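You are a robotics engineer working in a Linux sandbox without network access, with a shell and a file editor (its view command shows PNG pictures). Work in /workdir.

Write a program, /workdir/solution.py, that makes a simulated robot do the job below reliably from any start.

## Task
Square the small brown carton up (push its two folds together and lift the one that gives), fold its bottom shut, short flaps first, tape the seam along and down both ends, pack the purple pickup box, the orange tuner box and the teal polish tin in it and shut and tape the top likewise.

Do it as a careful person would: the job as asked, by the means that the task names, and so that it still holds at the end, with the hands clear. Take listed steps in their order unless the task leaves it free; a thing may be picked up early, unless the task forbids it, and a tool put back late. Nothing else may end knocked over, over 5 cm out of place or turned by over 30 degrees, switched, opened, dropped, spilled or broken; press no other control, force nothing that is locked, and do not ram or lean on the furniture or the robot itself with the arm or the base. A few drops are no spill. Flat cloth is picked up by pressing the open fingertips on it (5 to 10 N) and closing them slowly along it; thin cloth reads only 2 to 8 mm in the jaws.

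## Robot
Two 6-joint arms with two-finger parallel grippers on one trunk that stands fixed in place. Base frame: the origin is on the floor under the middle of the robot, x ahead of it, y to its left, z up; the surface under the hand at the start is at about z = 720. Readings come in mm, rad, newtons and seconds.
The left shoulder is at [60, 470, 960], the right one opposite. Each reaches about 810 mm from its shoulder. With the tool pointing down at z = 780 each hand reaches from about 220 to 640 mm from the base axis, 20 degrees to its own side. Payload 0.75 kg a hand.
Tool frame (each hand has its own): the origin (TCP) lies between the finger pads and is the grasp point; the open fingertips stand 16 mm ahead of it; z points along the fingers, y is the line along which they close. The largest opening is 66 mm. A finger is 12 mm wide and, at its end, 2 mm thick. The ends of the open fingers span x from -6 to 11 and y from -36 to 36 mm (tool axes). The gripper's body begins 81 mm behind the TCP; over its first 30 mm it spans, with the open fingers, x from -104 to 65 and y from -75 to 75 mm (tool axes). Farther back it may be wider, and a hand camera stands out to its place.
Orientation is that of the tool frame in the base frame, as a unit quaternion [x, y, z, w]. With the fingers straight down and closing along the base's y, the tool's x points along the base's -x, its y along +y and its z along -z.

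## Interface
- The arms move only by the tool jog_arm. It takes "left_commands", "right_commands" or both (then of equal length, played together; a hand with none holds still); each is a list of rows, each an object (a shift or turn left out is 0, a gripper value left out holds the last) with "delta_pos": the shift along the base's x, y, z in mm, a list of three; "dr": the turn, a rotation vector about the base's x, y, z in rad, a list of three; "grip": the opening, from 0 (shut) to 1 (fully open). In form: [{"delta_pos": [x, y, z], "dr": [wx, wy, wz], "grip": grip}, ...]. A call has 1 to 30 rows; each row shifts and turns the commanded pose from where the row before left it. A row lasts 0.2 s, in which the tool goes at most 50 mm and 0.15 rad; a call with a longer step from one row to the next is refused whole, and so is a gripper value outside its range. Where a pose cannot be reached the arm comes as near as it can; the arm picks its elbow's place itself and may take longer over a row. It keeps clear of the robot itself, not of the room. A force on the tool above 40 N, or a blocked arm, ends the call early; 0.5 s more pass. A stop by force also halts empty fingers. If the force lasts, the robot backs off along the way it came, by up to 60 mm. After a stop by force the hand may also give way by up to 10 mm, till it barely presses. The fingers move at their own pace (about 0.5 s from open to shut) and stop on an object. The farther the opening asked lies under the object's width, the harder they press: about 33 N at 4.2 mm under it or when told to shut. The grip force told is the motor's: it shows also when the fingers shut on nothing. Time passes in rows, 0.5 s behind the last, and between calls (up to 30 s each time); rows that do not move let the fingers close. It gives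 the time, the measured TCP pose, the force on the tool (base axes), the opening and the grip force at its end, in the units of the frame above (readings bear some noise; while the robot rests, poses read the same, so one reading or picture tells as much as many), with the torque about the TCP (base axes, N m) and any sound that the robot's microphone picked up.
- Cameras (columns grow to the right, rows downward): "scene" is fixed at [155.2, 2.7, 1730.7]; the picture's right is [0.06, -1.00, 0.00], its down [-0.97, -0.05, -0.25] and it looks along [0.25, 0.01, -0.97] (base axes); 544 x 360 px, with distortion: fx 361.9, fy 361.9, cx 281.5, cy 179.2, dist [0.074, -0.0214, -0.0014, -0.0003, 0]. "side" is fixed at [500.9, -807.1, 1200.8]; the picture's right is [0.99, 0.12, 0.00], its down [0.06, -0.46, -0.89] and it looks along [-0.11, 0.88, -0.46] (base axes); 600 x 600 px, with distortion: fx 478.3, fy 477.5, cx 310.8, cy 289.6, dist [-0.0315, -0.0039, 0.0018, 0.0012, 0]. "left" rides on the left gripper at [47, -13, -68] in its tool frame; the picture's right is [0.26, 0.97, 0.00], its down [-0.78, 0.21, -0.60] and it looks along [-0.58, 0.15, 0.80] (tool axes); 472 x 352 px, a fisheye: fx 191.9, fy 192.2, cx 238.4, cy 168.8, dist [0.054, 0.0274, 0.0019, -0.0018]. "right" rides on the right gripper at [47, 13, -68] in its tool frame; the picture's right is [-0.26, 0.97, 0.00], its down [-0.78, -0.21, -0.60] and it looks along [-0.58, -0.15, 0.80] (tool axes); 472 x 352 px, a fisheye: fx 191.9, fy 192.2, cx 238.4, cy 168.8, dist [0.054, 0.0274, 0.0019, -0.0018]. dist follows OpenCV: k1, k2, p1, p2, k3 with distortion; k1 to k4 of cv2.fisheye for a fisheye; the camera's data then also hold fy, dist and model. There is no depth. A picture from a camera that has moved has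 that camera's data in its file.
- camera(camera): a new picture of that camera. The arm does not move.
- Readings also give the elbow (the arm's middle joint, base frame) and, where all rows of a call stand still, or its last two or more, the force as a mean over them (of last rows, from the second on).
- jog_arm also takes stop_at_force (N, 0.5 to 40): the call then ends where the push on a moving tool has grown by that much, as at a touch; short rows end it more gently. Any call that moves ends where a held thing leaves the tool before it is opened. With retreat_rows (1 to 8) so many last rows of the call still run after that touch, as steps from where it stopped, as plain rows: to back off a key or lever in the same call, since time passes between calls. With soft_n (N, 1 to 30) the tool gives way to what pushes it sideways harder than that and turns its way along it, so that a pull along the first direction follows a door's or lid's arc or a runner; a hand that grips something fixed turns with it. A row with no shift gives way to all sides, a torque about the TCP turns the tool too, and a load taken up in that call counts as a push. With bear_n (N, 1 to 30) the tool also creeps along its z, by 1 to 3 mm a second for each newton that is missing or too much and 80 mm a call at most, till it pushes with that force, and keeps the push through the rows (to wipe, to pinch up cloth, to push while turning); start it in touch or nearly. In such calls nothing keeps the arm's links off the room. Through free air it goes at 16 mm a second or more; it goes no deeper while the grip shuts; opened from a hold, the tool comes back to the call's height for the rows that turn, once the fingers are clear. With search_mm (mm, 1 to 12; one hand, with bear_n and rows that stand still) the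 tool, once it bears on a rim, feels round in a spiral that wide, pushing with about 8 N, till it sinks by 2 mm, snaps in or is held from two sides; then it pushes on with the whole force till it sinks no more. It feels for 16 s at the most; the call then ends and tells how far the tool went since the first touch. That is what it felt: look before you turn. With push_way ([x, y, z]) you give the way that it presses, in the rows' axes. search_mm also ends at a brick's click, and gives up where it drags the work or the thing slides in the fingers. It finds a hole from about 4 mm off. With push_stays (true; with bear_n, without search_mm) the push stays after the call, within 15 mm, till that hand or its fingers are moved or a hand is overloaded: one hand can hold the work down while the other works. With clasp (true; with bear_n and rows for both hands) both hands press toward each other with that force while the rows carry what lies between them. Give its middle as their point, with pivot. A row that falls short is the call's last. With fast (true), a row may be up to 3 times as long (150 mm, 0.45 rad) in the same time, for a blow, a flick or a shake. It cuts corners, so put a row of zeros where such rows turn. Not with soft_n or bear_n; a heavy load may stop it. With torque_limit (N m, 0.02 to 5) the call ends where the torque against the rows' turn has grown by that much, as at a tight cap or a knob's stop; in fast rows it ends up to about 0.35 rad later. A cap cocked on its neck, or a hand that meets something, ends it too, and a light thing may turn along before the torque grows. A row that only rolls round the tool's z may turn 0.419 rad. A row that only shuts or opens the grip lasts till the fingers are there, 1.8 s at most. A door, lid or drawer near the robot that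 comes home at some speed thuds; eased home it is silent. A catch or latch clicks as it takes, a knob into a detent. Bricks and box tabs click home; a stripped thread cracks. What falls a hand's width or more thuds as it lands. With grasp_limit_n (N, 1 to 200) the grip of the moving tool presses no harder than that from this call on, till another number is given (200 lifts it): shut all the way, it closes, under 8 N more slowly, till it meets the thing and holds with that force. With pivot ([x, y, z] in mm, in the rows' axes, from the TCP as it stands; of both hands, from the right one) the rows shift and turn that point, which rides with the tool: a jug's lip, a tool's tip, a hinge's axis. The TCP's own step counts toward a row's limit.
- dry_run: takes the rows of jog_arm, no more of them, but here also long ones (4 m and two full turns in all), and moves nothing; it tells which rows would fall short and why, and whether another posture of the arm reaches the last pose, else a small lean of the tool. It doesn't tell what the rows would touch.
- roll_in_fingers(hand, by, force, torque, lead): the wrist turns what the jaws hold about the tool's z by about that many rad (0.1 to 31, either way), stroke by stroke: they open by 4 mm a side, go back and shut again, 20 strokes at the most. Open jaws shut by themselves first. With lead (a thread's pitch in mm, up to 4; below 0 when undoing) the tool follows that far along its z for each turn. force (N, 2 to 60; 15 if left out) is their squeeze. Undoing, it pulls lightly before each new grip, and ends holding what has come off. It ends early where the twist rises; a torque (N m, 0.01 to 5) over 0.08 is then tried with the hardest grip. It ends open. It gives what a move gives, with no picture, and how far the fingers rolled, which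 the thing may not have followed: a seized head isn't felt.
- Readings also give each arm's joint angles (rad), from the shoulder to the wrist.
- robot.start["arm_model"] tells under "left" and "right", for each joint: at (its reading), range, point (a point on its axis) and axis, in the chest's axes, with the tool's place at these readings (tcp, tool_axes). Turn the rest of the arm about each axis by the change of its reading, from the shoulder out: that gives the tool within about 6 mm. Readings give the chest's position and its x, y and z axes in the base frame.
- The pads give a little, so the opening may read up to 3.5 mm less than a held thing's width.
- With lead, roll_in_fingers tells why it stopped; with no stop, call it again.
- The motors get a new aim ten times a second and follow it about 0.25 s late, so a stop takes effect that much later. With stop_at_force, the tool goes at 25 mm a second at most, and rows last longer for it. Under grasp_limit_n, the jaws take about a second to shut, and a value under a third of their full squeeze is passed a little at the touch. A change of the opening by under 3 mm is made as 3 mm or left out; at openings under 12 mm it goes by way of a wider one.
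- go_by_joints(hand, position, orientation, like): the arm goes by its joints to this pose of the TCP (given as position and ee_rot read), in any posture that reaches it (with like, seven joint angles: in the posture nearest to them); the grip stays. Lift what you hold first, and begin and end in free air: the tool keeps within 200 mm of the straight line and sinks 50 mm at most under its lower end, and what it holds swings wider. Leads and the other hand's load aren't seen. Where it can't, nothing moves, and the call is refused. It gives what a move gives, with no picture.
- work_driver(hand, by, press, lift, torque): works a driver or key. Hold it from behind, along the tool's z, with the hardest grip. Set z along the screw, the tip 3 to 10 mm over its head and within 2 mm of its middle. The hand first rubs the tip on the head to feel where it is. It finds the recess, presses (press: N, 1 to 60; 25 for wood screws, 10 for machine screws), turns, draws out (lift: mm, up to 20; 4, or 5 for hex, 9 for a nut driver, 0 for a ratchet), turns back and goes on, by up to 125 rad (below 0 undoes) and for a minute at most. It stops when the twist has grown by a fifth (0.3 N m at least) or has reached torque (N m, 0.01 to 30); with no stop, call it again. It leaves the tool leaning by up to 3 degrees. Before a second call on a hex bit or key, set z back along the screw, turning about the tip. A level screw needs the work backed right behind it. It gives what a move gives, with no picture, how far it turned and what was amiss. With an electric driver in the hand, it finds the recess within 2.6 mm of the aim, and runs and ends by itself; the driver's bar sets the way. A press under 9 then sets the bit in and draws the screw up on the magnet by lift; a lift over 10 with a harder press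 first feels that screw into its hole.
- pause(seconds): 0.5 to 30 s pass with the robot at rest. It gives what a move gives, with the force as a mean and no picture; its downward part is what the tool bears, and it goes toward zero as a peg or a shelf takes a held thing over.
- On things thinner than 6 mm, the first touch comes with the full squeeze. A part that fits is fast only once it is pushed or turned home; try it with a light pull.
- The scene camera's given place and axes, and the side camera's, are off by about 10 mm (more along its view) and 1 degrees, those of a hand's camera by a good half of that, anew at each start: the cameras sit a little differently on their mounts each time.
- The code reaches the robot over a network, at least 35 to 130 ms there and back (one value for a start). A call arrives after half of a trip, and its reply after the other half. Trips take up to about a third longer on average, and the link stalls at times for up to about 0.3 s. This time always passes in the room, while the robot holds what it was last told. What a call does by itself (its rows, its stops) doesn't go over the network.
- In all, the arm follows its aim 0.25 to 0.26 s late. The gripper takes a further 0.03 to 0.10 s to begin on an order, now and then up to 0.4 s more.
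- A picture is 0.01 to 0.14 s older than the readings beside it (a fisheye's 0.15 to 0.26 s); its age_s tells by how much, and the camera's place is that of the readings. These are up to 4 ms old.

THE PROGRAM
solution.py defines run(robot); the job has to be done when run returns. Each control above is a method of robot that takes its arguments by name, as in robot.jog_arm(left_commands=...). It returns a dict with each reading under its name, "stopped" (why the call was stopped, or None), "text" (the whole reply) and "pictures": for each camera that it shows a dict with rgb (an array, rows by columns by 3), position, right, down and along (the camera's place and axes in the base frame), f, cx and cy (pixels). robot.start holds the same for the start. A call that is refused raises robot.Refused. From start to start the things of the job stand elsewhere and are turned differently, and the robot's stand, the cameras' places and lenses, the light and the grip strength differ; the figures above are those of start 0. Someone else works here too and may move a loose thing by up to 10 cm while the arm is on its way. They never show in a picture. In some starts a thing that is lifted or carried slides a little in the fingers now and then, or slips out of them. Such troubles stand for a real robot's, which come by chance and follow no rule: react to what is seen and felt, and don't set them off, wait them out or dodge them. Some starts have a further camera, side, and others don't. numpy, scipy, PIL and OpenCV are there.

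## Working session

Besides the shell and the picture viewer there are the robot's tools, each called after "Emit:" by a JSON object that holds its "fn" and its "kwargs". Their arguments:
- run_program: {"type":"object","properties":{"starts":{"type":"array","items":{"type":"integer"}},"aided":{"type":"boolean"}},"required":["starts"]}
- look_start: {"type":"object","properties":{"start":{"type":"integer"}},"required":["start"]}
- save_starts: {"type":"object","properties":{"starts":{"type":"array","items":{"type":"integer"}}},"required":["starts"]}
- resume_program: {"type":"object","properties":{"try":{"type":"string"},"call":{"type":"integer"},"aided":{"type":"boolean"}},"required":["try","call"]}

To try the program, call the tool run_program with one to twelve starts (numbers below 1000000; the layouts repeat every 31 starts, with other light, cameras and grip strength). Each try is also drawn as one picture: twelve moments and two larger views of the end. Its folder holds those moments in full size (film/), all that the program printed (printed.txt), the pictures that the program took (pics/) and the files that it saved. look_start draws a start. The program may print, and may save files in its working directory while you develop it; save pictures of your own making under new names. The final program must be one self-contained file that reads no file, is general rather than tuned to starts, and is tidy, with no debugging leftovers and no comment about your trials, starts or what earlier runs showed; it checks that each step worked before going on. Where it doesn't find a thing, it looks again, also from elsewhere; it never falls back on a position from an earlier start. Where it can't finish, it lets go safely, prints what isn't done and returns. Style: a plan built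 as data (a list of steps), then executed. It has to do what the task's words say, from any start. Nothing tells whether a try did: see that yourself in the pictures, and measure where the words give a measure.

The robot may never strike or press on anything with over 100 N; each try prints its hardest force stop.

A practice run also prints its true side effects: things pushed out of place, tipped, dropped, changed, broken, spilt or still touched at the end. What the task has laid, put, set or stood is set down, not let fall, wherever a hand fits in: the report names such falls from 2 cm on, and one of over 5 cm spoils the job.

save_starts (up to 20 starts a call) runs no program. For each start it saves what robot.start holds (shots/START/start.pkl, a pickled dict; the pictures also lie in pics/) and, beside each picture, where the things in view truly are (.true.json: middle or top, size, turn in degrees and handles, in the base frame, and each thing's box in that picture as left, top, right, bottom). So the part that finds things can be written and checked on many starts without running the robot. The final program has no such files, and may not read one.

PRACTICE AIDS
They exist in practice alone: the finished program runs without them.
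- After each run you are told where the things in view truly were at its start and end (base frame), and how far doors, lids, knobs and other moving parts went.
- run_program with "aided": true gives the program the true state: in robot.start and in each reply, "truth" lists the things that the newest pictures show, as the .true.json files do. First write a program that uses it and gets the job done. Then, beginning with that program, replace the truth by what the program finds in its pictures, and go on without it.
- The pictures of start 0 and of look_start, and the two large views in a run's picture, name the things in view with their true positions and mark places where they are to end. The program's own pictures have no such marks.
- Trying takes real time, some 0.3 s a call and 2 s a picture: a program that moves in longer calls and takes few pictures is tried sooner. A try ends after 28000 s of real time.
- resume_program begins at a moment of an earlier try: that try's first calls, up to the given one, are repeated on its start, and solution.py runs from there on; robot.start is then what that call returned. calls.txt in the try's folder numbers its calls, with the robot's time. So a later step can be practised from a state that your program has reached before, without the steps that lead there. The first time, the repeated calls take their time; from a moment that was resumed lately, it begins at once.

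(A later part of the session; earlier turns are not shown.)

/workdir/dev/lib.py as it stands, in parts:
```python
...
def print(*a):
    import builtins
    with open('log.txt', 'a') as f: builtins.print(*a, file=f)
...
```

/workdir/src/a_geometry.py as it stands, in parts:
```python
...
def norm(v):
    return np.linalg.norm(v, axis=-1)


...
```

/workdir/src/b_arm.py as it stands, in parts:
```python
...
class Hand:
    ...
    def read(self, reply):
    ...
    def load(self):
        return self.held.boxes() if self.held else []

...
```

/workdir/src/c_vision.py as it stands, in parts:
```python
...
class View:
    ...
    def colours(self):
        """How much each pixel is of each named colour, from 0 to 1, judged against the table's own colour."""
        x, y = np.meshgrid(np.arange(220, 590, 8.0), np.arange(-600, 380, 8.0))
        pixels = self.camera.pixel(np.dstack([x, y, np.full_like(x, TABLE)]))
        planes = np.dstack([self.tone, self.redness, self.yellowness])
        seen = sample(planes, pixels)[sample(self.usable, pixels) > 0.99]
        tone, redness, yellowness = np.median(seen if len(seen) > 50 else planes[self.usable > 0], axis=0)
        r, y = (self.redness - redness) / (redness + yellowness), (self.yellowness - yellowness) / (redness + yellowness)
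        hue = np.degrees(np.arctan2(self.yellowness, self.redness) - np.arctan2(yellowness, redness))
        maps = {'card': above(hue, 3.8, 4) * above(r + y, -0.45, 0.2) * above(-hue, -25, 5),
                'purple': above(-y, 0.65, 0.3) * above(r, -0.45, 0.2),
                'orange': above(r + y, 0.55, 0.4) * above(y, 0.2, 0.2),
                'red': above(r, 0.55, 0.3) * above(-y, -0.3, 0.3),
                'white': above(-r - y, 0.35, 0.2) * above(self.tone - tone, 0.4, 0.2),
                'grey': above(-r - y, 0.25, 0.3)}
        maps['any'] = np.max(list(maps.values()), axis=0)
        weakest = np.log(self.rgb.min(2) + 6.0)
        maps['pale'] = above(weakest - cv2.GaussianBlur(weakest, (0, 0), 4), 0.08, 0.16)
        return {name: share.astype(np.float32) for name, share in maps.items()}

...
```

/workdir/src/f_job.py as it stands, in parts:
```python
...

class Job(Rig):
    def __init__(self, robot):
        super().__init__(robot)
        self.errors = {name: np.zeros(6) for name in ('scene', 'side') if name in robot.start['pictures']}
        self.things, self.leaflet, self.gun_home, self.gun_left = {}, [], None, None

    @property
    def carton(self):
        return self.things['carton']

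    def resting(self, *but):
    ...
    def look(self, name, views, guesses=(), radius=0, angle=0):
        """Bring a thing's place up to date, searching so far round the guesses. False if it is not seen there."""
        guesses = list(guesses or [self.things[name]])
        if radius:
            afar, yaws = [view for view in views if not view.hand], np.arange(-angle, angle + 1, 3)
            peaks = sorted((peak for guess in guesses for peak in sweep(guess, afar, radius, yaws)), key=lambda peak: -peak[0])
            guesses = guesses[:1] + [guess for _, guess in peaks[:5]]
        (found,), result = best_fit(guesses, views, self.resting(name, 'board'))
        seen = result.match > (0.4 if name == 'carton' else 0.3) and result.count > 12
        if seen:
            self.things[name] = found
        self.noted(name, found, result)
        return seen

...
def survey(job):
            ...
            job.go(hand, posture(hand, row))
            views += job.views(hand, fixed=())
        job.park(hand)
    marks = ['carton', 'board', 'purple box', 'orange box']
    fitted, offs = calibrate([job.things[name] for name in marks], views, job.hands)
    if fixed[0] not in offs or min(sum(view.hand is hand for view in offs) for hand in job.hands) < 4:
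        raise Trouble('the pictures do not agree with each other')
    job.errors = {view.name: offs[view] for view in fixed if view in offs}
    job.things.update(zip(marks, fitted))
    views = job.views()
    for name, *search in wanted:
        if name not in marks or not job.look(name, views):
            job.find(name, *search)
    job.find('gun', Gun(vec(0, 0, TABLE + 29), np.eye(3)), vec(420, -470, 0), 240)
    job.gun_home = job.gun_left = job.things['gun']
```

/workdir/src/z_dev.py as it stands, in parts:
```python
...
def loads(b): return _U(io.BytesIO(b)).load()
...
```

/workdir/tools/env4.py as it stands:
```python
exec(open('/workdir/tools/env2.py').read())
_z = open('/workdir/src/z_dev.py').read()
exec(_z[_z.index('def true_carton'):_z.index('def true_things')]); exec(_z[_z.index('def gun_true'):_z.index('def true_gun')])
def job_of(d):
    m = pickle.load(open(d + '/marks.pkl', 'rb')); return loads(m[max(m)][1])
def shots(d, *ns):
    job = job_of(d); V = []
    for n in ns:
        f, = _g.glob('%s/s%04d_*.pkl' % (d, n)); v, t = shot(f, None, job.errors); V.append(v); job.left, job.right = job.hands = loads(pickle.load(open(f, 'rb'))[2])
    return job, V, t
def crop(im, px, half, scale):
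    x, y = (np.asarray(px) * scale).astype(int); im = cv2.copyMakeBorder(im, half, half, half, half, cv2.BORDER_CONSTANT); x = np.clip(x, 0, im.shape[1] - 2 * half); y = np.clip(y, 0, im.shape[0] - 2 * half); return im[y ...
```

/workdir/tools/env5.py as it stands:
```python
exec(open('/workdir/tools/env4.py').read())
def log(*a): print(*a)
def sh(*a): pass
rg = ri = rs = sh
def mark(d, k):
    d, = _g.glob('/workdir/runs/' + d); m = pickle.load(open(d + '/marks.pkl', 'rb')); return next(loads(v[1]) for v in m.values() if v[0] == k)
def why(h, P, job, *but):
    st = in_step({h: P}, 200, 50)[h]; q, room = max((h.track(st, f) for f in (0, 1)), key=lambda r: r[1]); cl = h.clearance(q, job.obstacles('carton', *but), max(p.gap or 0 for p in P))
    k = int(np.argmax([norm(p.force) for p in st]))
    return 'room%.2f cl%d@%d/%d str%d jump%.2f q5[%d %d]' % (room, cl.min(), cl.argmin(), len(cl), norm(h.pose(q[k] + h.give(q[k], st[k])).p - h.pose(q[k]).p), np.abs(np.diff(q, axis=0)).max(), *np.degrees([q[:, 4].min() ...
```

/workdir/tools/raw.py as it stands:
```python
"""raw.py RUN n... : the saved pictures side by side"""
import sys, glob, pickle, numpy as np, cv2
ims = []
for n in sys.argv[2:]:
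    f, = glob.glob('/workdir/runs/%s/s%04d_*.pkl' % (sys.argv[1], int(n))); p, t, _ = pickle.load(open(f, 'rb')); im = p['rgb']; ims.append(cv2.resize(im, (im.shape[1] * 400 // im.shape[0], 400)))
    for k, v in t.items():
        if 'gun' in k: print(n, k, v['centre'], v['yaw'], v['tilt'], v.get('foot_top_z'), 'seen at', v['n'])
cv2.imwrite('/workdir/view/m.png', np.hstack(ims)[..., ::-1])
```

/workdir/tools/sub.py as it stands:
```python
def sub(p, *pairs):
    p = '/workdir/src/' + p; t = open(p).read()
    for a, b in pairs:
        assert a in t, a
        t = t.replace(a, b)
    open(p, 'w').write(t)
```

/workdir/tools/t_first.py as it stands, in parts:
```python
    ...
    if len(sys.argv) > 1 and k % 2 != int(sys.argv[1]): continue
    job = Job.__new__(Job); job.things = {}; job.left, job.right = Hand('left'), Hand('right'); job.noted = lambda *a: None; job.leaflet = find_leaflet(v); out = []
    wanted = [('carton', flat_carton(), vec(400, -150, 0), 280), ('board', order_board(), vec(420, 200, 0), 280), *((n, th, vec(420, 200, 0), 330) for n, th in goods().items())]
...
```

```bash
cd /workdir; python3 - <<'E'
exec(open('/workdir/tools/sub.py').read())
sub('c_vision.py',("""        tone, redness, yellowness = np.median(seen if len(seen) > 50 else planes[self.usable > 0], axis=0)
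""","""        seen = seen if len(seen) > 50 else planes[self.usable > 0]
        tone, redness, yellowness = np.median(seen, axis=0)
"""),("""        hue = np.degrees(np.arctan2(self.yellowness, self.redness) - np.arctan2(yellowness, redness))
""","""        hue = np.degrees(np.arctan2(self.yellowness, self.redness) - np.percentile(np.arctan2(seen[:, 2], seen[:, 1]), 36))
"""))
sub('f_job.py',("""        seen = result.match > (0.4 if name == 'carton' else 0.3) and result.count > 12""","""        seen = result.match > (0.4 if name == 'carton' and self.calibrated else 0.3) and result.count > 12"""),
("self.things, self.leaflet, self.gun_home, self.gun_left = {}, [], None, None","self.things, self.leaflet, self.calibrated, self.gun_home, self.gun_left = {}, [], False, None, None"),
("    job.things.update(zip(marks, fitted))\n","    job.things.update(zip(marks, fitted))\n    job.calibrated = True\n"),
("class Job(Rig):\n","class Job(Rig):\n    calibrated = True  # dev\n"))
E
sed -i 's/job.things = {}; job.left/job.things = {}; job.calibrated = False; job.left/' tools/t_first.py; cat tools/env2.py | head -8; (N=2 python3 tools/t_first.py 0 > /tmp/o0 2>&1 & N=2 python3 tools/t_first.py 1 > /tmp/o1 2>&1; wait); cat /tmp/o0 /tmp/o1
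```

```text
import glob as _g, json, pickle, os, sys, time
for _f in sorted(_g.glob('/workdir/src/[a-y]_*.py')): exec(compile(open(_f).read(), _f, 'exec'), globals())
np.set_printoptions(precision=1, suppress=True, linewidth=200)
def start(s): return pickle.load(open(f'/workdir/shots/{s}/start.pkl', 'rb'))
def truth0(s):
    t = {}
    for c in ['scene', 'side', 'left', 'right']:
        for th in json.load(open(f'/workdir/shots/{s}/pics/000_{c}.true.json'))['things']: t[th['name'].replace('small brown ', '')] = th
r78 0.83; r76 0.87; r74 0.85; r72 0.64; r70 0.90; r68 0.79; r66 0.87; r61 0.85; r59 0.76; r57 0.76; r55 0.89; r51 0.71; r52 0.88; r47 0.87; r45 0.79; r42 0.84; r40 0.86; r37 0.90; r43 0.84; r34 0.87; r48 0.81; r36 0.81; r30 0.88; r17 0.82; r25 0.88; r5 0.83; r27 0.80; r2 0.91; r1 0.83; s1 0.73; s11 0.63; s13 0.54 boa NONE; s15 0.69 boa NONE; s17 0.79 boa NONE; s19 0.66; s20 0.83; s2001 0.82; s2003 0.35 car NONE; s2005 0.66; s2007 0.72; s2009 0.72; s2011 0.59; s2013 0.75; s2015 0.42; s2017 0.43; s2019 0.54; s22 0.67; s24 0.59; s26 0.88; s28 0.62 boa NONE; s3 0.74 boa NONE; s4 0.70; s6 0.28; s8 0.41; r77 0.89; r75 0.90; r73 0.69; r71 0.85; r69 0.84; r67 0.87; r62 0.92; r60 0.91; r58 0.80; r56 0.88; r54 0.89; r50 0.84; r49 0.89; r46 0.78; r44 0.71; r41 0.91; r39 0.87; r35 0.83; r33 0.86; r53 0.85; r38 0.81; r32 0.89; r21 0.87; r0 0.86; r7 0.93; r3 0.94; r24 0.87; r12 0.80; s0 0.41; s10 0.58; s12 0.50; s14 0.66 boa WRONG 317 76; s16 0.52; s18 0.49; s2 0.36; s2000 0.57; s2002 0.61 boa NONE; s2004 0.61; s2006 0.36 car NONE boa WRONG 425 37; s2008 0.71; s2010 0.68 boa WRONG 119 89; s2012 0.76; s2014 0.71 boa WRONG 273 45; s2016 0.93; s2018 0.66; s21 0.69; s23 0.81; s25 0.90; s27 0.52 car WRONG 17 178; s29 0.57 car NONE boa NONE; s30 0.41; s5 0.74; s7 0.92; s9 0.38 car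 NONE; 
```

```bash
cd /workdir; cat src/i_tape.py
```

```text
# ---------------------------------------------------------------------------------------------------------------------
# Taping. The gun runs from the right end to the left one, held from the near side.
# ---------------------------------------------------------------------------------------------------------------------
TAPING = (388, -148, -49)
PITCH, LIFTED, SEAT = 40, 27, -4.5
ON_TOP, ON_END = 11.5, LONG / 2 + CARD + 12

# Stages of the roller: along the seam, above the flaps, the gun's lean ahead, the push ahead and down, and how far it
# is aimed to the far side to make up for the gun's twisting in the jaws.
READY = [(-190, 50, -10), (-150, 22, -15), (-140, -56, -15, 0, 0, -3)]
FIRST_END = [(-ON_END, -56, -15, 4, 0, -1), (-ON_END, -56, -15, 8, 0, 2), (-ON_END, -4, -15, 8, 0, 6)]
FIRST_CORNER = [(-ON_END, -4, -14, 0, 0, 0), (-135, 24, -14)]
FIRST_HALF = [(-60, ON_TOP, 0, 1, 8, 5), (-12, ON_TOP, 0, 1, 8, 5), (-12, ON_TOP, 0, 0, 8, 4)]
SECOND_HALF = [(40, ON_TOP, 10, 1, 8, 2), (70, ON_TOP, 28, 2, 8, 2), (88, ON_TOP, 45, 1, 7, 3), (108, ON_TOP, 53, 1, 7, 4)]
SECOND_CORNER = [(120, 13, 53, 0, 1, 5), (144, 8, 53, 0, 0, 2)]
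SECOND_END = [(ON_END, -16, 54, -4, 0, 3), (ON_END, -16, 54, -8, 0, 7), (ON_END, -35, 54, -8, 1, 11), (ON_END, -62, 48, -8, 1, 13)]
CUT = [(ON_END, -62, 41, -7, 0, 12), (ON_END, -61, 34, -7, 0, 12), (ON_END + 3, -60, 26, -6, 0, 10)]
AWAY = [(160, -50, 25), (160, 60, 20)]


def held_gun(pitch):
    """The gun in the tool's axes, pitched so far toward the fingertips."""
    axes = np.column_stack([vec(cosd(pitch), 0, sind(pitch)), -Y, vec(sind(pitch), 0, -cosd(pitch))])
    return Gun(-axes @ Gun.GRIP, axes)


def twisted(held, R, force):
    """The held gun as it prises the jaws apart under its weight and a push of the roller."""
    moment = np.cross(held.point(*Gun.ROLL), R.T @ -Z * held.weight) + np.cross(held.point(*Gun.ROLLER), R.T @ -force)
    angle = np.sign(moment[2]) * np.interp(abs(moment[2]), (0, 300, 600, 1100, 2000), (0, 1.5, 8, 15, 18))
    return held.moved(np.r_[np.zeros(3), held.axes[2] * angle - Y * abs(angle) / 6])


def rolling(carton, held, along, height, lean, ahead=0, down=0, aside=0):
    travel = -carton.axes[:, 0]
    u, w = -Z * cosd(lean) - travel * sind(lean), Z * sind(lean) - travel * cosd(lean)
    axes, force = np.column_stack([u, w, np.cross(u, w)]), travel * ahead - Z * down
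    gun = twisted(held, axes @ held.axes.T, force)
    point = carton.middle + Z * (LONG_HINGE + CARD / 2 + height) + travel * along + np.cross(travel, Z) * aside
    return Pose.touching(point, axes @ gun.axes.T, gun.point(*Gun.ROLLER), None, force)


def lifting(gun, pitch, twist, draw=0):
    """The hand's way down to the handle, and up with it while the roller's end stays on the table, drawn so far back."""
    def raised(steep):
        axes = flat @ turn(Y, steep)
        shift = (flat - axes) @ vec(199, 0, -21) - flat[:, 0] * np.interp(steep, (0, 24), (0, draw))
        return Pose(gun.point(*Gun.GRIP) + shift, axes @ held_gun(min(steep, pitch)).axes.T)

    flat = turn(Z, twist) @ gun.axes
    return [replace(raised(0) + Z * 110, gap=52), *map(raised, np.linspace(0, pitch + LIFTED, 7))]


def carrying(low, ready, held, sense):
    """From the gun's home to the carton, keeping it so steep that it does not pivot in the fingers."""
    before, after = (azimuth(pose.R @ held.axes[:, 2]) for pose in (low, ready))
    whole, hub = (after - before) % 360 - 360 * (sense < 0), ready.p - vec(0, 70, 0)
    start = low + Z * 80
    return [replace(start.turned(Z, whole * share, start.p), p=start.p + (hub - start.p) * (share, share, share ** 0.5))
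            for share in np.linspace(0, 1, 7)] + [ready]


def fetching(job, gun, held, twist, draw, sense):
    lift = lifting(gun, 90 - np.degrees(np.arccos(held.axes[2, 0])), twist, draw)
    return lift, carrying(lift[-1], rolling(job.carton, held, *READY[0]), held, sense)


def best_fetch(job, gun, held, limit=16):
    """The twist of the hand against the handle, how far it draws the gun back, and the sense in which the wrist then rolls."""
    def cost(choice):
        path = sum(fetching(job, gun, held, *choice), [])
        room = job.right.track(in_step({job.right: path}, 200, 50)[job.right], False)[1]
        return lack(room, 0.09) + abs(choice[0]) / 30 + choice[1] / 300

    return min(product(range(-limit, limit + 1, 2), (0, 30, 60, 90), (1, -1)), key=cost)


def holding_down(carton, along, aside, stance, gap):
    """The left hand's way onto the shut flaps, so far along the seam and toward the far side."""
    travel = -carton.axes[:, 0]
    point = carton.middle + Z * (LONG_HINGE + CARD / 2) + travel * along + np.cross(travel, Z) * aside
    pose = Pose.touching(point, aim(carton.yaw + stance[0], *stance[1:]), TIP_LOW, gap)
    return [pose + Z * (25 if aside else 62), replace(pose, force=-Z * 6), replace(pose, force=-Z * 18)]


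def gun_below(job):
    """A last look at the lying gun, from just above its handle."""
    before = job.things['gun']
    if not job.spot_in(job.views(job.right, fixed=()), 'gun', before, before.middle, 40) or norm(job.things['gun'].middle - before.middle) > 22:
        raise Trouble('the gun has moved')
    return job.things['gun']


def grip_handle(job, grip, force):
    """Grasp the lying gun. If someone else has moved it, it now belongs where it lies."""
    if job.gun_left and norm(job.things['gun'].middle - job.gun_left.middle) > 25:
        job.gun_home = job.things['gun']
    job.gun_left = None
    job.settle({job.right: grip + Z * 8}, speed=70)
    job.feel(job.right, grip + -Z * 5)
    job.move({job.right: grip}, speed=20)
    job.grasp(job.right, 'gun', 14, 30, force)


def take_gun(job):
    """Lift the handle in a light grip till the gun has its pitch, then hold it fast and bring it to the carton."""
    hand, held, gun = job.right, held_gun(PITCH), job.things['gun']
    twist, draw, sense = best_fetch(job, gun, held)
    job.reach(hand, sum(fetching(job, gun, held, twist, draw, sense), []), 'gun')
    twist += gun.yaw - gun_below(job).yaw
    (_, grip, *lift), carry = fetching(job, job.things['gun'], held, twist, draw, sense)
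    grip_handle(job, grip, 15)
    rg(job, 'grasped %s %s/%s' % (twist, sense, draw))
    hand.held = held
    job.settle({hand: lift}, speed=60, spin=15)
    rg(job, 'raised')
    job.grasp(hand, 'gun', 14, 30)
    job.move({hand: carry}, spin=30)
    rg(job, 'ready')


def put_gun_back(job):
    hand, travel = job.right, -job.carton.axes[:, 0]
    (above, flat, *lift, raised), carry = fetching(job, job.gun_home, hand.held, *best_fetch(job, job.gun_home, hand.held, 20))
    over = carry[-1] + travel * ((hand.goal.point(hand.held.point(*Gun.ROLLER)) - carry[-1].point()) @ travel)
    nearest = min(range(len(carry)), key=lambda k: norm(turn_between(carry[k].R, hand.goal.R)))
    way = [over + Z * 35, carry[-1] + Z * 35] * (nearest >= len(carry) - 2) + carry[nearest::-1]
    job.move({hand: [*way, raised + Z * 10]}, spin=30)
    job.settle({hand: raised + Z * 3}, speed=30)
    rg(job, 'over home')
    job.grip({hand: 0}, grasp_limit_n=15)
    job.move({hand: lift[::-1]}, speed=50, spin=14)
    hand.held = None
    job.settle({hand: flat + Z * 3}, speed=25)
    rg(job, 'down')
    job.let_go(hand, 52)
    job.things['gun'] = job.gun_home
    job.move({hand: above}, speed=90)


def slide_gun(job, goal):
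    """Take the lying gun by its handle and slide it to the goal, turned as nearly like it as the wrist allows."""
    def sliding(gun, twists):
        return [*lifting(gun, 0, twists[0])[:2], lifting(goal, 0, twists[1])[1]]

    hand, gun = job.right, job.things['gun']
    twists = min(product(range(-16, 17, 8), repeat=2),
                 key=lambda twists: job.effort({hand: sliding(gun, twists)}, 'gun') + np.abs(twists).sum() / 50)
    job.reach(hand, sliding(gun, twists), 'gun')
    _, grip, end = sliding(gun_below(job), twists)
    grip_handle(job, grip, 200)
    job.settle({hand: end}, speed=40, spin=12)
    rg(job, 'slid')
    job.let_go(hand, 52)
    job.things['gun'] = goal
    job.shift({hand: Z * 110}, speed=90)
    job.find_again('gun')


def straighten_gun(job):
    """Slide the gun to where it was taken from, if it has come down elsewhere."""
    for _ in range(3):
        gun, home = job.things['gun'], job.gun_home
        if norm(gun.middle - home.middle) < 34 and abs(wrap(gun.yaw - home.yaw)) < 24:
            job.gun_left = gun
            return
        slide_gun(job, home)
    raise Trouble('the gun does not slide into its place')


def follow_gun(job):
    """See with the right hand's own camera how the gun has shifted in its jaws."""
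    hand, (view,) = job.right, job.views(job.right, fixed=())
    gun = before = twisted(hand.held, hand.at.R, np.zeros(3)).carried(hand.at)
    for _ in range(3):
        gun, clear = on_handle(gun, view)
    job.noted('gun', gun, Fit(0, clear, 0, 0, 0))
    if clear > 1.5 and norm(gun.point(*Gun.ROLLER) - before.point(*Gun.ROLLER)) < 45:
        shift, turned = gun.point(*Gun.GRIP) - before.point(*Gun.GRIP), turn_between(before.axes, gun.axes)
        hand.held = hand.held.moved(np.r_[shift @ before.axes, turned @ before.axes])


def look_at_gun(job, seat=0):
    """See how far the gun has slid and pitched in the right hand. Across the handle the jaws seat it."""
    hand, views = job.right, job.views(job.left, fixed=['scene'])
    views[1].leave_out(job.carton.faces()[:4].reshape(-1, 3), 2)
    (slid, _, sunk, pitched, _), share = tinted(twisted(hand.held, hand.at.R, np.zeros(3)).carried(hand.at), views)
    if share < 0.5:
        raise Trouble('the gun does not sit in the hand as it should')
    hand.held = hand.held.moved([slid, seat, sunk, 0, pitched, 0])
    job.noted('gun', twisted(hand.held, hand.at.R, np.zeros(3)).carried(hand.at), Fit(0, share, 0, 0, 0))


def hold_down(job, along, aside, stances, gap, stages):
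    """Press the left fingers on the flaps, clear of the right hand and the gun at the stages."""
    left, right = job.hands
    busy = right.track([rolling(job.carton, right.held, *stage) for stage in stages], False)[0]
    boxes = job.obstacles('carton') + [box for q in busy for box in right.boxes(q)]
    stance = min(stances, key=lambda stance: round(strain(left, holding_down(job.carton, along, aside, stance, gap), boxes)[0], 1))
    job.reach(left, holding_down(job.carton, along, aside, stance, gap), 'carton')
    above, *press = holding_down(job.carton if aside else job.check('carton', left), along, aside, stance, gap)
    job.settle({left: above})
    job.move({left: press}, speed=35)
    sh(job, 'held %s' % (stance,), left)
    job.things['carton'] = job.carton.bent(90, 90, 90, 90)


def roll(job, stages, speed=30, move=Job.move):
    for stage in stages:
        move(job, {job.right: rolling(job.carton, job.right.held, *stage)}, speed=speed, spin=14)
        rg(job, stage)
        if abs(job.right.miss @ job.carton.axes[:, 0]) > 34:
            raise Trouble('the roller is not where it should be on the carton')


def land_on_first_end(job):
    roll(job, READY[2:], 60, Job.settle)
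    return FIRST_END


def land_on_top(job):
    """Set the roller down just beyond the first edge; farther on, if it drops off the edge. The stages from there on."""
    for along in (-85, -72, -60):
        roll(job, [(along, 24, -6, 0, 0, 2)], move=Job.settle)
        roll(job, [(along, ON_TOP, -6, 0, 6, 3)])
        if job.right.miss[2] > -5:
            return FIRST_HALF
        roll(job, FIRST_CORNER[-1:])
    raise Trouble('the roller does not come to rest on the flaps')


def land_on_second_end(job):
    """Bring the roller against the second end just under the edge; lower, if it rides up. The stages from there on."""
    for height in (-16, -25, -34):
        roll(job, [(144, height, 53, 0, 0, -1)], move=Job.settle)
        roll(job, [(ON_END - 4, height, 54, 0, 0, 1), (ON_END, height, 54, -3, 0, 3)])
        if job.right.miss @ job.carton.axes[:, 0] < 12:
            return [(stage[0], min(stage[1], height), *stage[2:]) for stage in SECOND_END]
        roll(job, SECOND_CORNER[-1:])
    raise Trouble('the roller does not come to rest on the end')


def lay(job, land, retreat):
    """Land the roller and roll on, listening for the tape coming off the roll. If it stays silent, try to either side."""
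    for aside in (-11, 22, -11):
        stages, job.sounds = land(job), ''
        roll(job, stages)
        if 'rip' in job.sounds:
            return
        roll(job, [retreat])
        job.right.learn(np.cross(Z, job.carton.axes[:, 0]) * aside)
    raise Trouble('the tape does not take hold')


def tape_first_half(job):
    hold_down(job, 40, 0, [(0, 42), (0, 38), (0, 47)], JAWS, FIRST_HALF[-1:])
    roll(job, READY[1:2], 80, Job.settle)
    job.check('carton', job.left)
    look_at_gun(job, SEAT)
    lay(job, land_on_first_end, (-142, -4, -15))
    roll(job, FIRST_CORNER)
    follow_gun(job)
    lay(job, land_on_top, (-14, 28, 0))


def tape_second_half(job):
    left = job.left
    job.release(left)
    job.shift({left: Z * 30 - job.carton.axes[:, 0] * 25}, speed=60)
    job.shift({left: np.cross(Z, job.carton.axes[:, 0]) * 110}, speed=90)
    hold_down(job, 10, 53, product((-45, -55, -35), (54, 48, 60), (-45, 0)), 0, FIRST_HALF[-1:] + SECOND_HALF + CUT[:1])
    roll(job, SECOND_HALF + SECOND_CORNER)
    follow_gun(job)
    lay(job, land_on_second_end, (148, -58, 50))
    roll(job, CUT)
    roll(job, AWAY, 70)
    job.release(left)
    job.shift({left: Z * 25})
    job.park(left)


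def stripe(view, start, end, across):
    """The share of the way from start to end on which a band of strong colour, or of gloss, stands out from the card beside it."""
    def contrast(middle):
        band, beside = abs(offsets - middle) < 16, abs(offsets - middle) > 32
        colour, tone = (np.median(values[:, band], 1) - np.median(values[:, beside], 1) for values in (strength, brightness))
        return colour + tone.clip(0)

    offsets = np.arange(-62, 63, 2.0)
    pixels = view.camera.pixel(np.linspace(start, end, 12)[:, None] + offsets[:, None] * across)
    strength, brightness = sample(view.redness + view.yellowness, pixels), sample(view.tone, pixels)
    best = max(map(contrast, range(-16, 17, 4)), key=np.mean)
    log('  stripe', view.name, (best * 100).round())
    return np.mean(best > 0.18)


def taped(job):
    """Whether tape shows along the seam and down both ends, and the flaps stay flat."""
    job.park()
    carton = job.carton
    top, along, across = carton.middle + Z * LONG_HINGE, carton.axes[:, 0], np.cross(Z, carton.axes[:, 0])
    if stripe(job.views(fixed=['scene'])[0], top - along * 96, top + along * 96, across) < 1:
        return False
    for hand in job.hands:
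        job.reach(hand, [replace(from_end(carton, hand, (0, 48), -90, 70, 30), gap=JAWS)])
    views = job.views(*job.hands)
    job.look('carton', views)
    job.park()
    edges = [top - along * hand.side * (LONG / 2 + CARD) for hand in job.hands]
    shares = [stripe(view, edge - Z * 8, edge - Z * 44, across) for view, edge in zip(views[-2:], edges)]
    return min(shares) > 0.8 and job.carton.bends[carton.upper_end].min() > 78


def tape(job):
    if taped(job):
        return
    bring(job, *TAPING)
    job.find_again('gun')
    take_gun(job)
    tape_first_half(job)
    tape_second_half(job)
    put_gun_back(job)
    job.find_again('gun')
    job.see('carton')
    if not taped(job):
        raise Trouble('the tape does not hold the seam and both ends')
```

```bash
cd /workdir; awk '$1>=252 && $1<=362' runs/084_start69/log.txt | cut -c1-150 | tail -n 42
```

```text
312 (-120 -56 -15 4 0 -1) R[-119 4 -58] L-17 t1 y5 in [19 -6 2] [-1 4 4] e[1 2 -1] f[-6 3 -4] o23 C[382 -145] d-50 
313 (-120 -56 -15 8 0 2) R[-118 -2 -60] L-16 t2 y1 in [20 -7 2] [-9 1 11] e[7 2 2] f[-8 0 -3] o26 C[382 -145] d-50 
314  ! heard: rip, rip
314 (-120 -4 -15 8 0 6) R[-120 3 -10] L-16 t2 y1 in [20 -7 2] [-9 1 13] e[9 6 2] f[-7 1 -7] o26 C[382 -145] d-50 
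315 (-120 -4 -14 0 0 0) R[-125 28 -14] L-14 t-6 y6 in [23 -6 5] [3 13 0] e[-1 0 -2] f[-1 1 -6] o22 C[382 -145] d-50 
316 (-135 24 -14) R[-142 29 16] L-14 t-7 y5 in [23 -6 5] [2 13 1] e[-3 2 0] f[2 -3 -5] o22 C[382 -145] d-50 
318  look gun m2.85 n0 roller err [-1 4 3] [-2 -1 0]
321 (-85 24 -6 0 0 2) R[-87 1 25] L-6 t0 y1 in [23 -6 5] [1 13 0] e[-1 1 2] f[1 -3 -6] o22 C[382 -145] d-50 
322  ! heard: rip
322 (-85 11 -6 0 6 3) R[-91 -1 11] L-6 t1 y1 in [23 -6 5] [1 12 -1] e[-6 1 0] f[-2 1 9] o22 C[382 -145] d-50 
323  ! heard: rip
323 (-60 11 0 1 8 5) R[-58 -3 11] L-1 t1 y-2 in [23 -6 5] [-2 12 0] e[0 -1 0] f[-2 3 5] o22 C[382 -145] d-50 
324  ! heard: rip, rip
324 (-12 11 0 1 8 5) R[-11 0 12] L-1 t1 y1 in [23 -5 4] [1 12 -1] e[-1 -1 0] f[-1 3 4] o22 C[382 -145] d-50 
325 (-12 11 0 0 8 4) R[-11 -3 12] L-1 t1 y-3 in [23 -6 4] [-3 12 -1] e[0 -2 1] f[1 2 3] o22 C[382 -145] d-50 
333 held (-55, 60, -45) l e[1 4 2] f[-1 -2 21] o0 C[381 -145 841] d-50 th87
334  ! heard: rip, rip
334 (40 11 10 1 8 2) R[41 5 11] L9 t0 y1 in [23 -4 4] [0 13 -1] e[-1 2 1] f[-2 -4 4] o22 C[381 -145] d-50 
335  ! heard: rip, rip
335 (70 11 28 2 8 2) R[75 3 10] L27 t0 y2 in [21 -4 2] [0 11 2] e[5 0 1] f[-2 -3 4] o22 C[381 -145] d-50 
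336  ! heard: rip
336 (88 11 45 1 7 3) R[86 3 10] L45 t0 y3 in [20 -3 1] [0 11 3] e[1 0 -2] f[-4 -2 0] o22 C[381 -145] d-50 
337 (108 11 53 1 7 4) R[134 4 -16] L46 t-2 y4 in [20 -3 1] [0 10 -1] e[14 -2 -17] f[-5 -4 -6] o22 C[381 -145] d-50 
338 (120 13 53 0 1 5) R[120 4 10] L52 t2 y2 in [20 -3 0] [0 10 -1] e[-1 2 0] f[-5 -3 -5] o22 C[381 -145] d-50 
339 (144 8 53 0 0 2) R[140 0 8] L53 t2 y1 in [21 -2 1] [1 10 -2] e[-3 2 2] f[-4 -3 -4] o22 C[381 -145] d-50 
341  look gun m0.25 n0 roller err [631 263 -649] [1 4 1]
343  ! stopped in row 1 (right hand): the arm was blocked; the commanded pose is now the measured one 
343 tape the bottom: stopped in row 1 (right hand): the arm was blocked; the commanded pose is now the measured one
343 TROUBLE [('tape', 2207), ('tape_second_half', 2160), ('lay', 2132), ('land_on_second_end', 2121)] 
348  l e[0 4 3] f[0 0 0] o0 r e[0 0 0] f[1 -5 -4] o22 C[381 -145 841] d-50 th87
350  ! left hand out of reach, approached as far as the arm can: row 1 (row 1: the arm is stretched; short by 9.0 mm and 0.017 rad)
350 letting go: a pose was out of reach
354  ! right hand out of reach, approached as far as the arm can: row 4 (row 4: the arm is stretched; short by 6.0 mm and 0.0 rad)
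354 letting go: a pose was out of reach
357  ! right hand out of reach, approached as far as the arm can: row 1 (row 1: the arm is stretched; short by 24.0 mm and 0.105 rad)
357 letting go: a pose was out of reach
358  ! heard: snap, thud
361  look carton m0.23 n283 err [-148 199 -9] th2 [-39 -5 -38 -2] C[518 -326 841] d-27 th87
361  look carton m0.23 n273 err [-176 231 -54] th3 [-90 -38 -94 -33] C[518 -326 841] d-27 th87
361  look carton m0.26 n312 err [37 -34 -2] th4 [0 0 0 0] C[518 -326 841] d-27 th87
361 tape the bottom: the carton is not where or as it should be
361 TROUBLE [('find_carton', 2517), ('see', 1345)] 
```

```bash
cd /workdir; cat > /tmp/a.py <<'E'
exec(open('/workdir/tools/env5.py').read())
for n in (341,345):
    f,=_g.glob('/workdir/runs/084_start69/s%04d_*.pkl'%n); p,t,hs=pickle.load(open(f,'rb'))
    for h in loads(hs): print(n,h.name,'goal',h.goal.p.round(),'at',h.at.p.round(),'sent',h.sent.p.round(),'read',h.reading.p.round(),'sag',h.sag.round(),'q',['%.2f'%x for x in h.joints-h.zero_error], norm(h.sent.p-h.sent.R[:,2]*WRIST-h.shoulder).round(), h.force)
E
python3 /tmp/a.py; grep -E "^(339|34[0-3]) " runs/084_start69/calls.txt; python3 tools/raw.py 084_start69 345 346 347 > /dev/null
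```

```text
341 left goal [ 427. -100.  906.] at [427. -96. 908.] sent [422. -86. 866.] read [ 430. -100.  915.] sag [-3.  2. 16.] q ['0.77', '1.00', '0.77', '1.09', '1.04', '-0.67'] 574.0 [-0.8 -0.7 22.7]
341 right goal [ 209.   85. 1055.] at [ 212.   86. 1049.] sent [ 225.   75. 1056.] read [ 221.   77. 1038.] sag [6. 1. 8.] q ['1.58', '0.99', '0.34', '-1.04', '1.85', '0.23'] 605.0 [ 0.5  3.7 -3.8]
345 left goal [ 427. -100.  906.] at [427. -96. 909.] sent [422. -86. 866.] read [ 429. -100.  916.] sag [-3.  2. 16.] q ['0.77', '1.00', '0.77', '1.09', '1.04', '-0.67'] 574.0 [ 0.2 -0.2  0.2]
345 right goal [211.  89. 978.] at [211.  89. 978.] sent [220.  78. 968.] read [220.  78. 968.] sag [-1. 12. 30.] q ['1.58', '1.01', '0.55', '-1.01', '1.78', '0.38'] 596.0 [ 0.9 -5.4 -4.2]
339 635.5 s jog_arm
340 636.5 s pause
341 636.6 s camera
342 638.7 s jog_arm
343 639.4 s jog_arm
```

View /workdir/view/m.png

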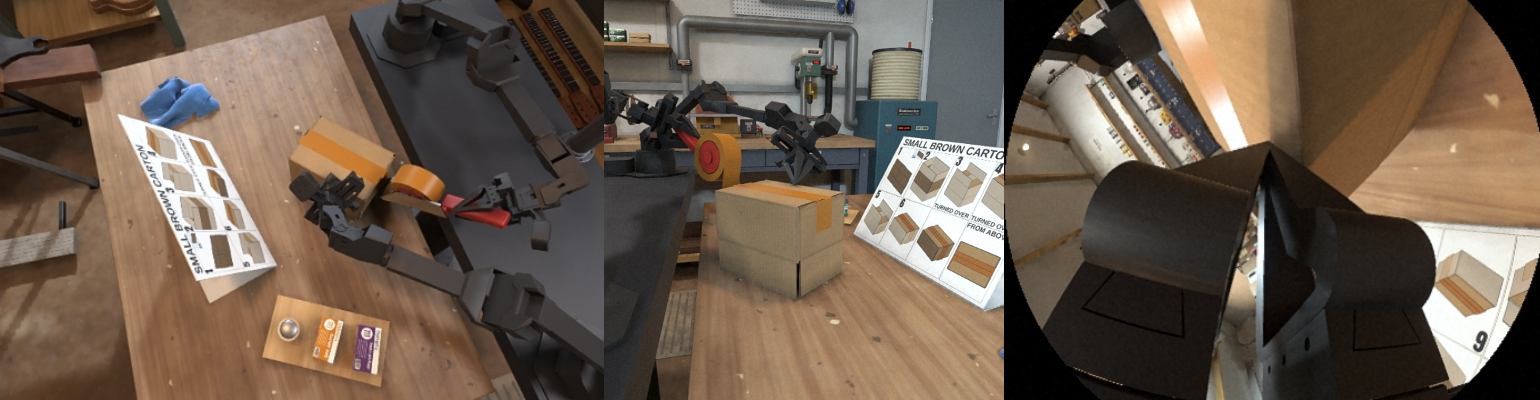

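```bash
cd /workdir; cat > /tmp/a.py <<'E'
exec(open('/workdir/tools/env5.py').read())
import re
for d in sorted(_g.glob('/workdir/runs/08[34]_*')):
    L=open(d+'/log.txt').read().split('\n'); o=[]
    for i,l in enumerate(L):
        if '(144 8 53' in l and 'look gun' in L[i+1]:
            n=int(L[i+1].split()[0]); p,t,hs=pickle.load(open(d+'/s%04d_right.pkl'%n,'rb')); H=loads(hs); h=H[1]
            sp=lambda h,P: norm(P.p-P.R[:,2]*WRIST-h.shoulder)
            o.append('%.0f/%.0f L%.0f sag%.0f %s'%(sp(h,h.sent),sp(h,h.goal),sp(H[0],H[0].sent),h.sag[2],re.search(r'in (\[.*?\] \[.*?\])',l)[1]))
    print(d[-2:],*o,sep=' | ')
E
python3 /tmp/a.py
```

```text
50 | 541/537 L562 sag9 [14 1 -1] [0 -2 0]
51 | 561/554 L566 sag10 [14 2 -3] [1 2 -1] | 564/562 L581 sag10 [15 -1 6] [0 6 -3]
54 | 541/534 L575 sag10 [11 0 4] [0 4 -2] | 525/518 L586 sag9 [11 1 4] [1 3 -2]
55 | 529/528 L558 sag6 [12 -2 -7] [0 -5 0]
56 | 536/533 L564 sag5 [15 -3 3] [0 -2 0]
57
58 | 542/541 L567 sag3 [11 1 -17] [1 -1 -1]
59 | 538/532 L563 sag5 [10 3 -4] [0 0 1] | 556/550 L587 sag7 [16 -1 1] [0 -1 1]
60 | 540/537 L559 sag7 [12 4 2] [0 -3 0]
61 | 581/575 L567 sag7 [12 -2 6] [0 8 -4]
62 | 533/534 L568 sag6 [19 -4 -6] [0 -6 0] | 549/551 L567 sag5 [17 -7 1] [-1 -3 0] | 545/548 L572 sag7 [14 -7 4] [-1 -1 0] | 550/549 L576 sag7 [14 -7 3] [-1 -3 1] | 554/553 L590 sag8 [15 -4 -4] [-1 0 1]
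66 | 540/540 L564 sag3 [20 -1 -2] [1 -4 -1] | 572/569 L586 sag8 [15 1 4] [1 5 -2]
67 | 594/596 L564 sag7 [21 0 -6] [0 8 0]
68 | 566/563 L573 sag9 [11 3 -5] [0 -3 -1] | 557/552 L584 sag9 [16 2 -7] [1 -4 -2]
69 | 605/605 L574 sag8 [21 -2 1] [1 10 -2]
70 | 548/541 L560 sag9 [12 5 -8] [1 -3 -2] | 574/569 L584 sag5 [13 2 -1] [1 1 -3]
71 | 555/551 L553 sag10 [19 5 0] [0 2 0]
72 | 578/572 L568 sag9 [13 0 -4] [1 2 -3] | 571/569 L590 sag8 [15 1 -4] [1 2 -1]
73
74 | 580/568 L571 sag8 [8 2 -11] [0 -1 -2] | 532/532 L570 sag7 [12 1 10] [-1 -4 1] | 555/552 L589 sag7 [18 -1 4] [0 -1 0]
75 | 570/566 L563 sag5 [16 -3 -4] [1 1 -3] | 570/567 L583 sag4 [15 -3 -4] [3 0 -4]
76 | 536/536 L561 sag5 [15 -1 -1] [1 -6 -2] | 540/536 L586 sag3 [10 2 -5] [2 -3 -1]
77 | 541/537 L564 sag6 [15 1 -4] [1 -2 -2]
78 | 535/533 L560 sag5 [15 0 -5] [1 -5 -3] | 561/559 L589 sag8 [18 0 1] [1 -2 -4]
```

```bash
cd /workdir; for d in 082_start49 083_start54 083_start56 084_start71; do echo "# $d"; grep -B3 -m1 "right hand): the held thing left" runs/$d/log.txt | cut -c1-170; done; echo; grep -h -A2 "^[0-9]* grasped" runs/08[34]_*/log.txt | grep -E "ready" | sed -E 's/.* in (\[.*\] \[.*\]) e.* (o[0-9]+).*/\1\2/' | tr '\n' ';'; echo; grep -h "held thing left" runs/08[1-4]_*/log.txt | grep -v '!' | cut -c1-60
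```

```text
# 082_start49
577  look purple m0.56 n83 err [-1 -1 0]
581 astride r e[1 1 5] f[-1 -3 2] o66 in [27 0 18] C [-235 17] z [720.0, 760.0] tilt 0 dy0 C[412 -199] d-56 
582 held r e[2 2 4] f[-2 -4 1] o53 in [28 0 17] C [-236 17] z [720.0, 760.0] tilt 0 dy0 C[412 -199] d-56 
583  ! stopped in row 5 (right hand): the held thing left the tool; the commanded pose is now the measured one 
# 083_start54
494 tape the bottom: a pose was out of reach
494 TROUBLE [('tape', 2144), ('tape_second_half', 2107), ('shift', 356), ('move', 353)] 
499  l e[0 0 0] f[2 -2 -1] o0 r e[-1 4 0] f[0 1 -5] o22 C[397 -180 841] d-48 th87
504  ! stopped in row 30 (right hand): the held thing left the tool; the commanded pose is now the measured one heard: thud
# 083_start56
420  look gun m0.76 n123 err [-9 4 -1]
430 grasped 0 1/30 R[-444 -128 -145] L90 t57 y0 in [6 0 1] [-1 -41 0] e[1 0 -1] f[-2 2 -1] o22 C[383 -145] d-48 [90 0]
433 raised R[-443 -126 -158] L13 t21 y-30 in [5 3 4] [0 0 0] e[-1 0 -1] f[-1 0 -5] o22 C[383 -145] d-48 
436  ! stopped in row 14 (right hand): the held thing left the tool; the commanded pose is now the measured one heard: thud
# 084_start71
799  look gun m0.64 n109 err [-4 -1 0]
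806 grasped 4 1/0 R[-340 -132 -76] L90 t57 y0 in [10 1 -3] [1 -41 -4] e[5 -5 3] f[0 1 0] o23 C[392 -145] d-52 [52 52]
808 raised R[-349 -77 -89] L11 t26 y-20 in [14 0 2] [0 -5 0] e[-1 0 0] f[2 -4 0] o22 C[392 -145] d-52 [52 52]
810  ! stopped in row 30 (right hand): the held thing left the tool; the commanded pose is now the measured one heard: thud

[11 -2 -6] [-2 -4 -1]o22;[8 -3 -7] [0 -3 -1]o22;[11 -2 0] [-2 -3 -2]o22;[10 1 1] [-3 -1 -1]o22;[10 0 1] [-3 0 -1]o22;[10 -2 -4] [1 -5 0]o22;[13 -5 -4] [-2 -5 0]o22;[12 -5 2] [-4 -2 1]o22;[7 -4 -8] [1 -2 -1]o22;[6 0 -6] [-3 -5 -1]o22;[12 -1 -2] [-2 -7 -1]o22;[8 -1 0] [-4 -4 -1]o22;[14 0 -3] [-3 -7 -1]o22;[6 -1 -2] [-2 -2 0]o22;[13 -1 -1] [-1 -7 -1]o22;[11 -1 -4] [-1 9 -1]o22;[14 -8 -6] [-1 -5 -1]o22;[13 -7 0] [0 -3 0]o22;[12 -7 3] [-4 -1 0]o22;[13 -7 3] [-2 -2 0]o22;[10 -7 -4] [-3 -3 0]o22;[15 -2 -6] [-1 -5 -1]o22;[11 -3 -2] [0 -3 -1]o22;[19 -3 -2] [0 7 0]o22;[10 -2 0] [-2 -4 0]o22;[14 -2 -3] [-2 -6 -1]o22;[17 -7 2] [2 5 0]o22;[7 0 -3] [0 -3 -2]o22;[9 0 2] [-1 -3 -2]o22;[13 2 -4] [-1 -1 -1]o22;[13 -1 -1] [0 3 -1]o22;[12 -2 -2] [2 -4 -1]o22;[5 -3 -4] [-4 -2 -1]o22;[7 -3 -4] [-2 -2 -1]o22;[13 -2 -1] [-3 -5 -1]o22;[11 -3 2] [-2 -2 0]o22;[11 -3 1] [-2 -3 0]o22;[12 -1 -3] [-1 -5 -2]o22;[6 -3 -7] [0 -3 -2]o22;[12 -2 -9] [-1 -6 -1]o22;[12 -2 -8] [-2 -7 -2]o22;[15 -2 -4] [-2 -7 -1]o22;
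486 pack the purple box: stopped in row 5 (right hand): the 
630 pack the tin: stopped in row 8 (right hand): the held th
583 pack the purple box: stopped in row 5 (right hand): the 
989 tape the top: stopped in row 14 (right hand): the held t
504 letting go: stopped in row 30 (right hand): the held thi
436 tape the bottom: stopped in row 14 (right hand): the hel
561 pack the orange box: stopped in row 5 (right hand): the 
810 tape the top: stopped in row 30 (right hand): the held t
630 pack the tin: stopped in row 6 (left hand): the held thi
```

```bash
cd /workdir; ls runs/084_start71 | grep -E "^s08[12]" | tr '\n' ' '; python3 tools/raw.py 084_start71 812 813 815; sed -n '/^class Gun/,/^class Carton/p' src/d_things.py; sed -n 1,62p src/d_things.py
```

```text
s0812_scene.pkl s0813_side.pkl s0814_left.pkl s0815_right.pkl s0819_scene.pkl s0820_side.pkl s0821_scene.pkl s0823_scene.pkl s0824_side.pkl s0825_right.pkl s0828_left.pkl 812 red tape gun [607.0, -618.0, 770.0] 126.0 90 [658.0, 882.0] seen at 812
813 red tape gun [607.0, -618.0, 770.0] 126.0 90 [658.0, 882.0] seen at 813
815 red tape gun [607.0, -618.0, 770.0] 126.0 90 [658.0, 882.0] seen at 815
class Gun(Thing):
    """The tape gun. Its first axis runs from the handle to the roller, its third along the roller."""
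    size, weight = vec(307, 125, 58), 4.5
    ROLL, HANDLE, ROLLER, GRIP = vec(38.4, 8.4, 0), vec(-84, -18, 0), vec(142.5, -51, 0), vec(-46, -18, -8)
    FACE, BREADTH = (-22, -18, 13), 21.2

    def moved(self, by):
        """Six values shift it and turn it about the grip, in its own axes."""
        if len(by) == 3:
            return super().moved(by)
        axes = self.axes @ rotation(by[3:])
        return Gun(self.point(*self.GRIP + by[:3]) - axes @ self.GRIP, axes)

    def swivelled(self, angle):
        turned = self.moved([0, 0, angle])
        return turned.moved([*(self.point(*self.ROLL) - turned.point(*self.ROLL))[:2], 0])

    def red_handle(self, views):
        """How many of a dozen points on the handle show red in the views, less those that show another colour."""
        points = np.array([self.point(*self.HANDLE + (along, 0, 10)) for along in range(-55, 56, 10)])
        pixels = [view.camera.pixel(points) for view in views]
        return sum((sample(view.colours['red'], at) * 2 - 1) @ sample(view.usable, at) for view, at in zip(views, pixels))

    def rivals(self, views):
        best = max(sorted(range(-180, 180, 2), key=abs), key=lambda angle: self.swivelled(angle).red_handle(views))
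        return [self.swivelled(best + angle) for angle in (0, 4, -4)]

    def boxes(self):
        return [Box(self.point(*middle), self.axes, vec(*size)) for middle, size in (
            (self.HANDLE, (140, 24, 36)), (self.ROLL, (110, 110, 58)), ((125, -40, 0), (60, 46, 58)))]

    def bodies(self):
        """The corners of the convex parts that are strongly coloured: handle, roll, and the roller with the tape to it."""
        rims = np.array([heading(angle) + Z * side for angle, side in product(range(0, 360, 20), (-1, 1))])
        parts = (self.HANDLE + CORNERS * (63, 9, 15), self.ROLL + rims * (53, 53, 22.5),
                 np.concatenate([self.ROLLER + rims * (11, 11, 22.5), self.ROLL + rims[:2] * (0, 0, 22.5)]))
        return [self.middle + part @ self.axes.T for part in parts]

    def paint(self):
        return [('red', disc(*self.ROLL[:2], 36)), ('red', slab(*self.HANDLE[:2], 130, 26))]

    def outline(self, eye):
        hub = Outline.of_drum(self.point(*self.ROLL + 23.5 * Z), self.axes, 36.6, 0, eye)
        return (Outline.of_drum(self.point(*self.ROLL), self.axes, 54, 47, eye) + Outline(hub.edges[:16], hub.faces[:0])
                + Outline.of_drum(self.point(*self.ROLLER), self.axes, 12, 49, eye)
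                + Outline.of_rounded(Box(self.point(*self.HANDLE), self.axes, vec(127, 19, 30)), eye))


@dataclass
class Carton(Thing):


# ---------------------------------------------------------------------------------------------------------------------
# The things of the job
# ---------------------------------------------------------------------------------------------------------------------
LONG, SHORT, FLAP, CARD, TAPE = 210.0, 140.0, 70.0, 3.5, 48.0
LONG_HINGE, SHORT_HINGE = 50.5, 47.0
TOP, BOTTOM = 0, 1
FRONT, RIGHT, BACK, LEFT = range(4)


@dataclass
class Thing:
    middle: np.ndarray
    axes: np.ndarray
    spread, weight = (10, 10, 3), 1.0

    @property
    def yaw(self):
        return azimuth(self.axes[:, 0])

    def moved(self, by):
        """Shifted by the first two values and turned about the upright by the third."""
        return replace(self, middle=self.middle + at_height(by, 0), axes=turn(Z, by[2]) @ self.axes)

    def placed(self, place, yaw):
        return self.moved([*(place - self.middle)[:2], yaw - self.yaw])

    def laid(self, level=TABLE):
        """The thing as it would lie flat beneath its place."""
        return replace(self, middle=at_height(self.middle, level + self.size[2] / 2), axes=turn(Z, self.yaw))

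    def rivals(self, views):
        """Poses from which to fit the thing, where edges near its own may mislead."""
        return [self]

    def point(self, *local):
        return self.middle + self.axes @ vec(*local)

    def within(self, pose):
        """The thing in the axes of a tool at the pose."""
        return replace(self, middle=pose.R.T @ (self.middle - pose.p), axes=pose.R.T @ self.axes)

    def carried(self, pose):
        return replace(self, middle=pose.point(self.middle), axes=pose.R @ self.axes)

    def holding(self, grip, moved):
        """The hand's pose that brings the thing, held at the grip, to where the moved one is."""
        turned = moved.axes @ self.axes.T
        return Pose(moved.middle + turned @ (grip.p - self.middle), turned @ grip.R)


@dataclass
class Block(Thing):
    """A box of goods, whose top has a pale strip and a round logo, or the board that the goods lie on."""
    size: np.ndarray
    colour: str

    def boxes(self):
        return [Box(self.middle, self.axes, self.size)]

    def paint(self):
```

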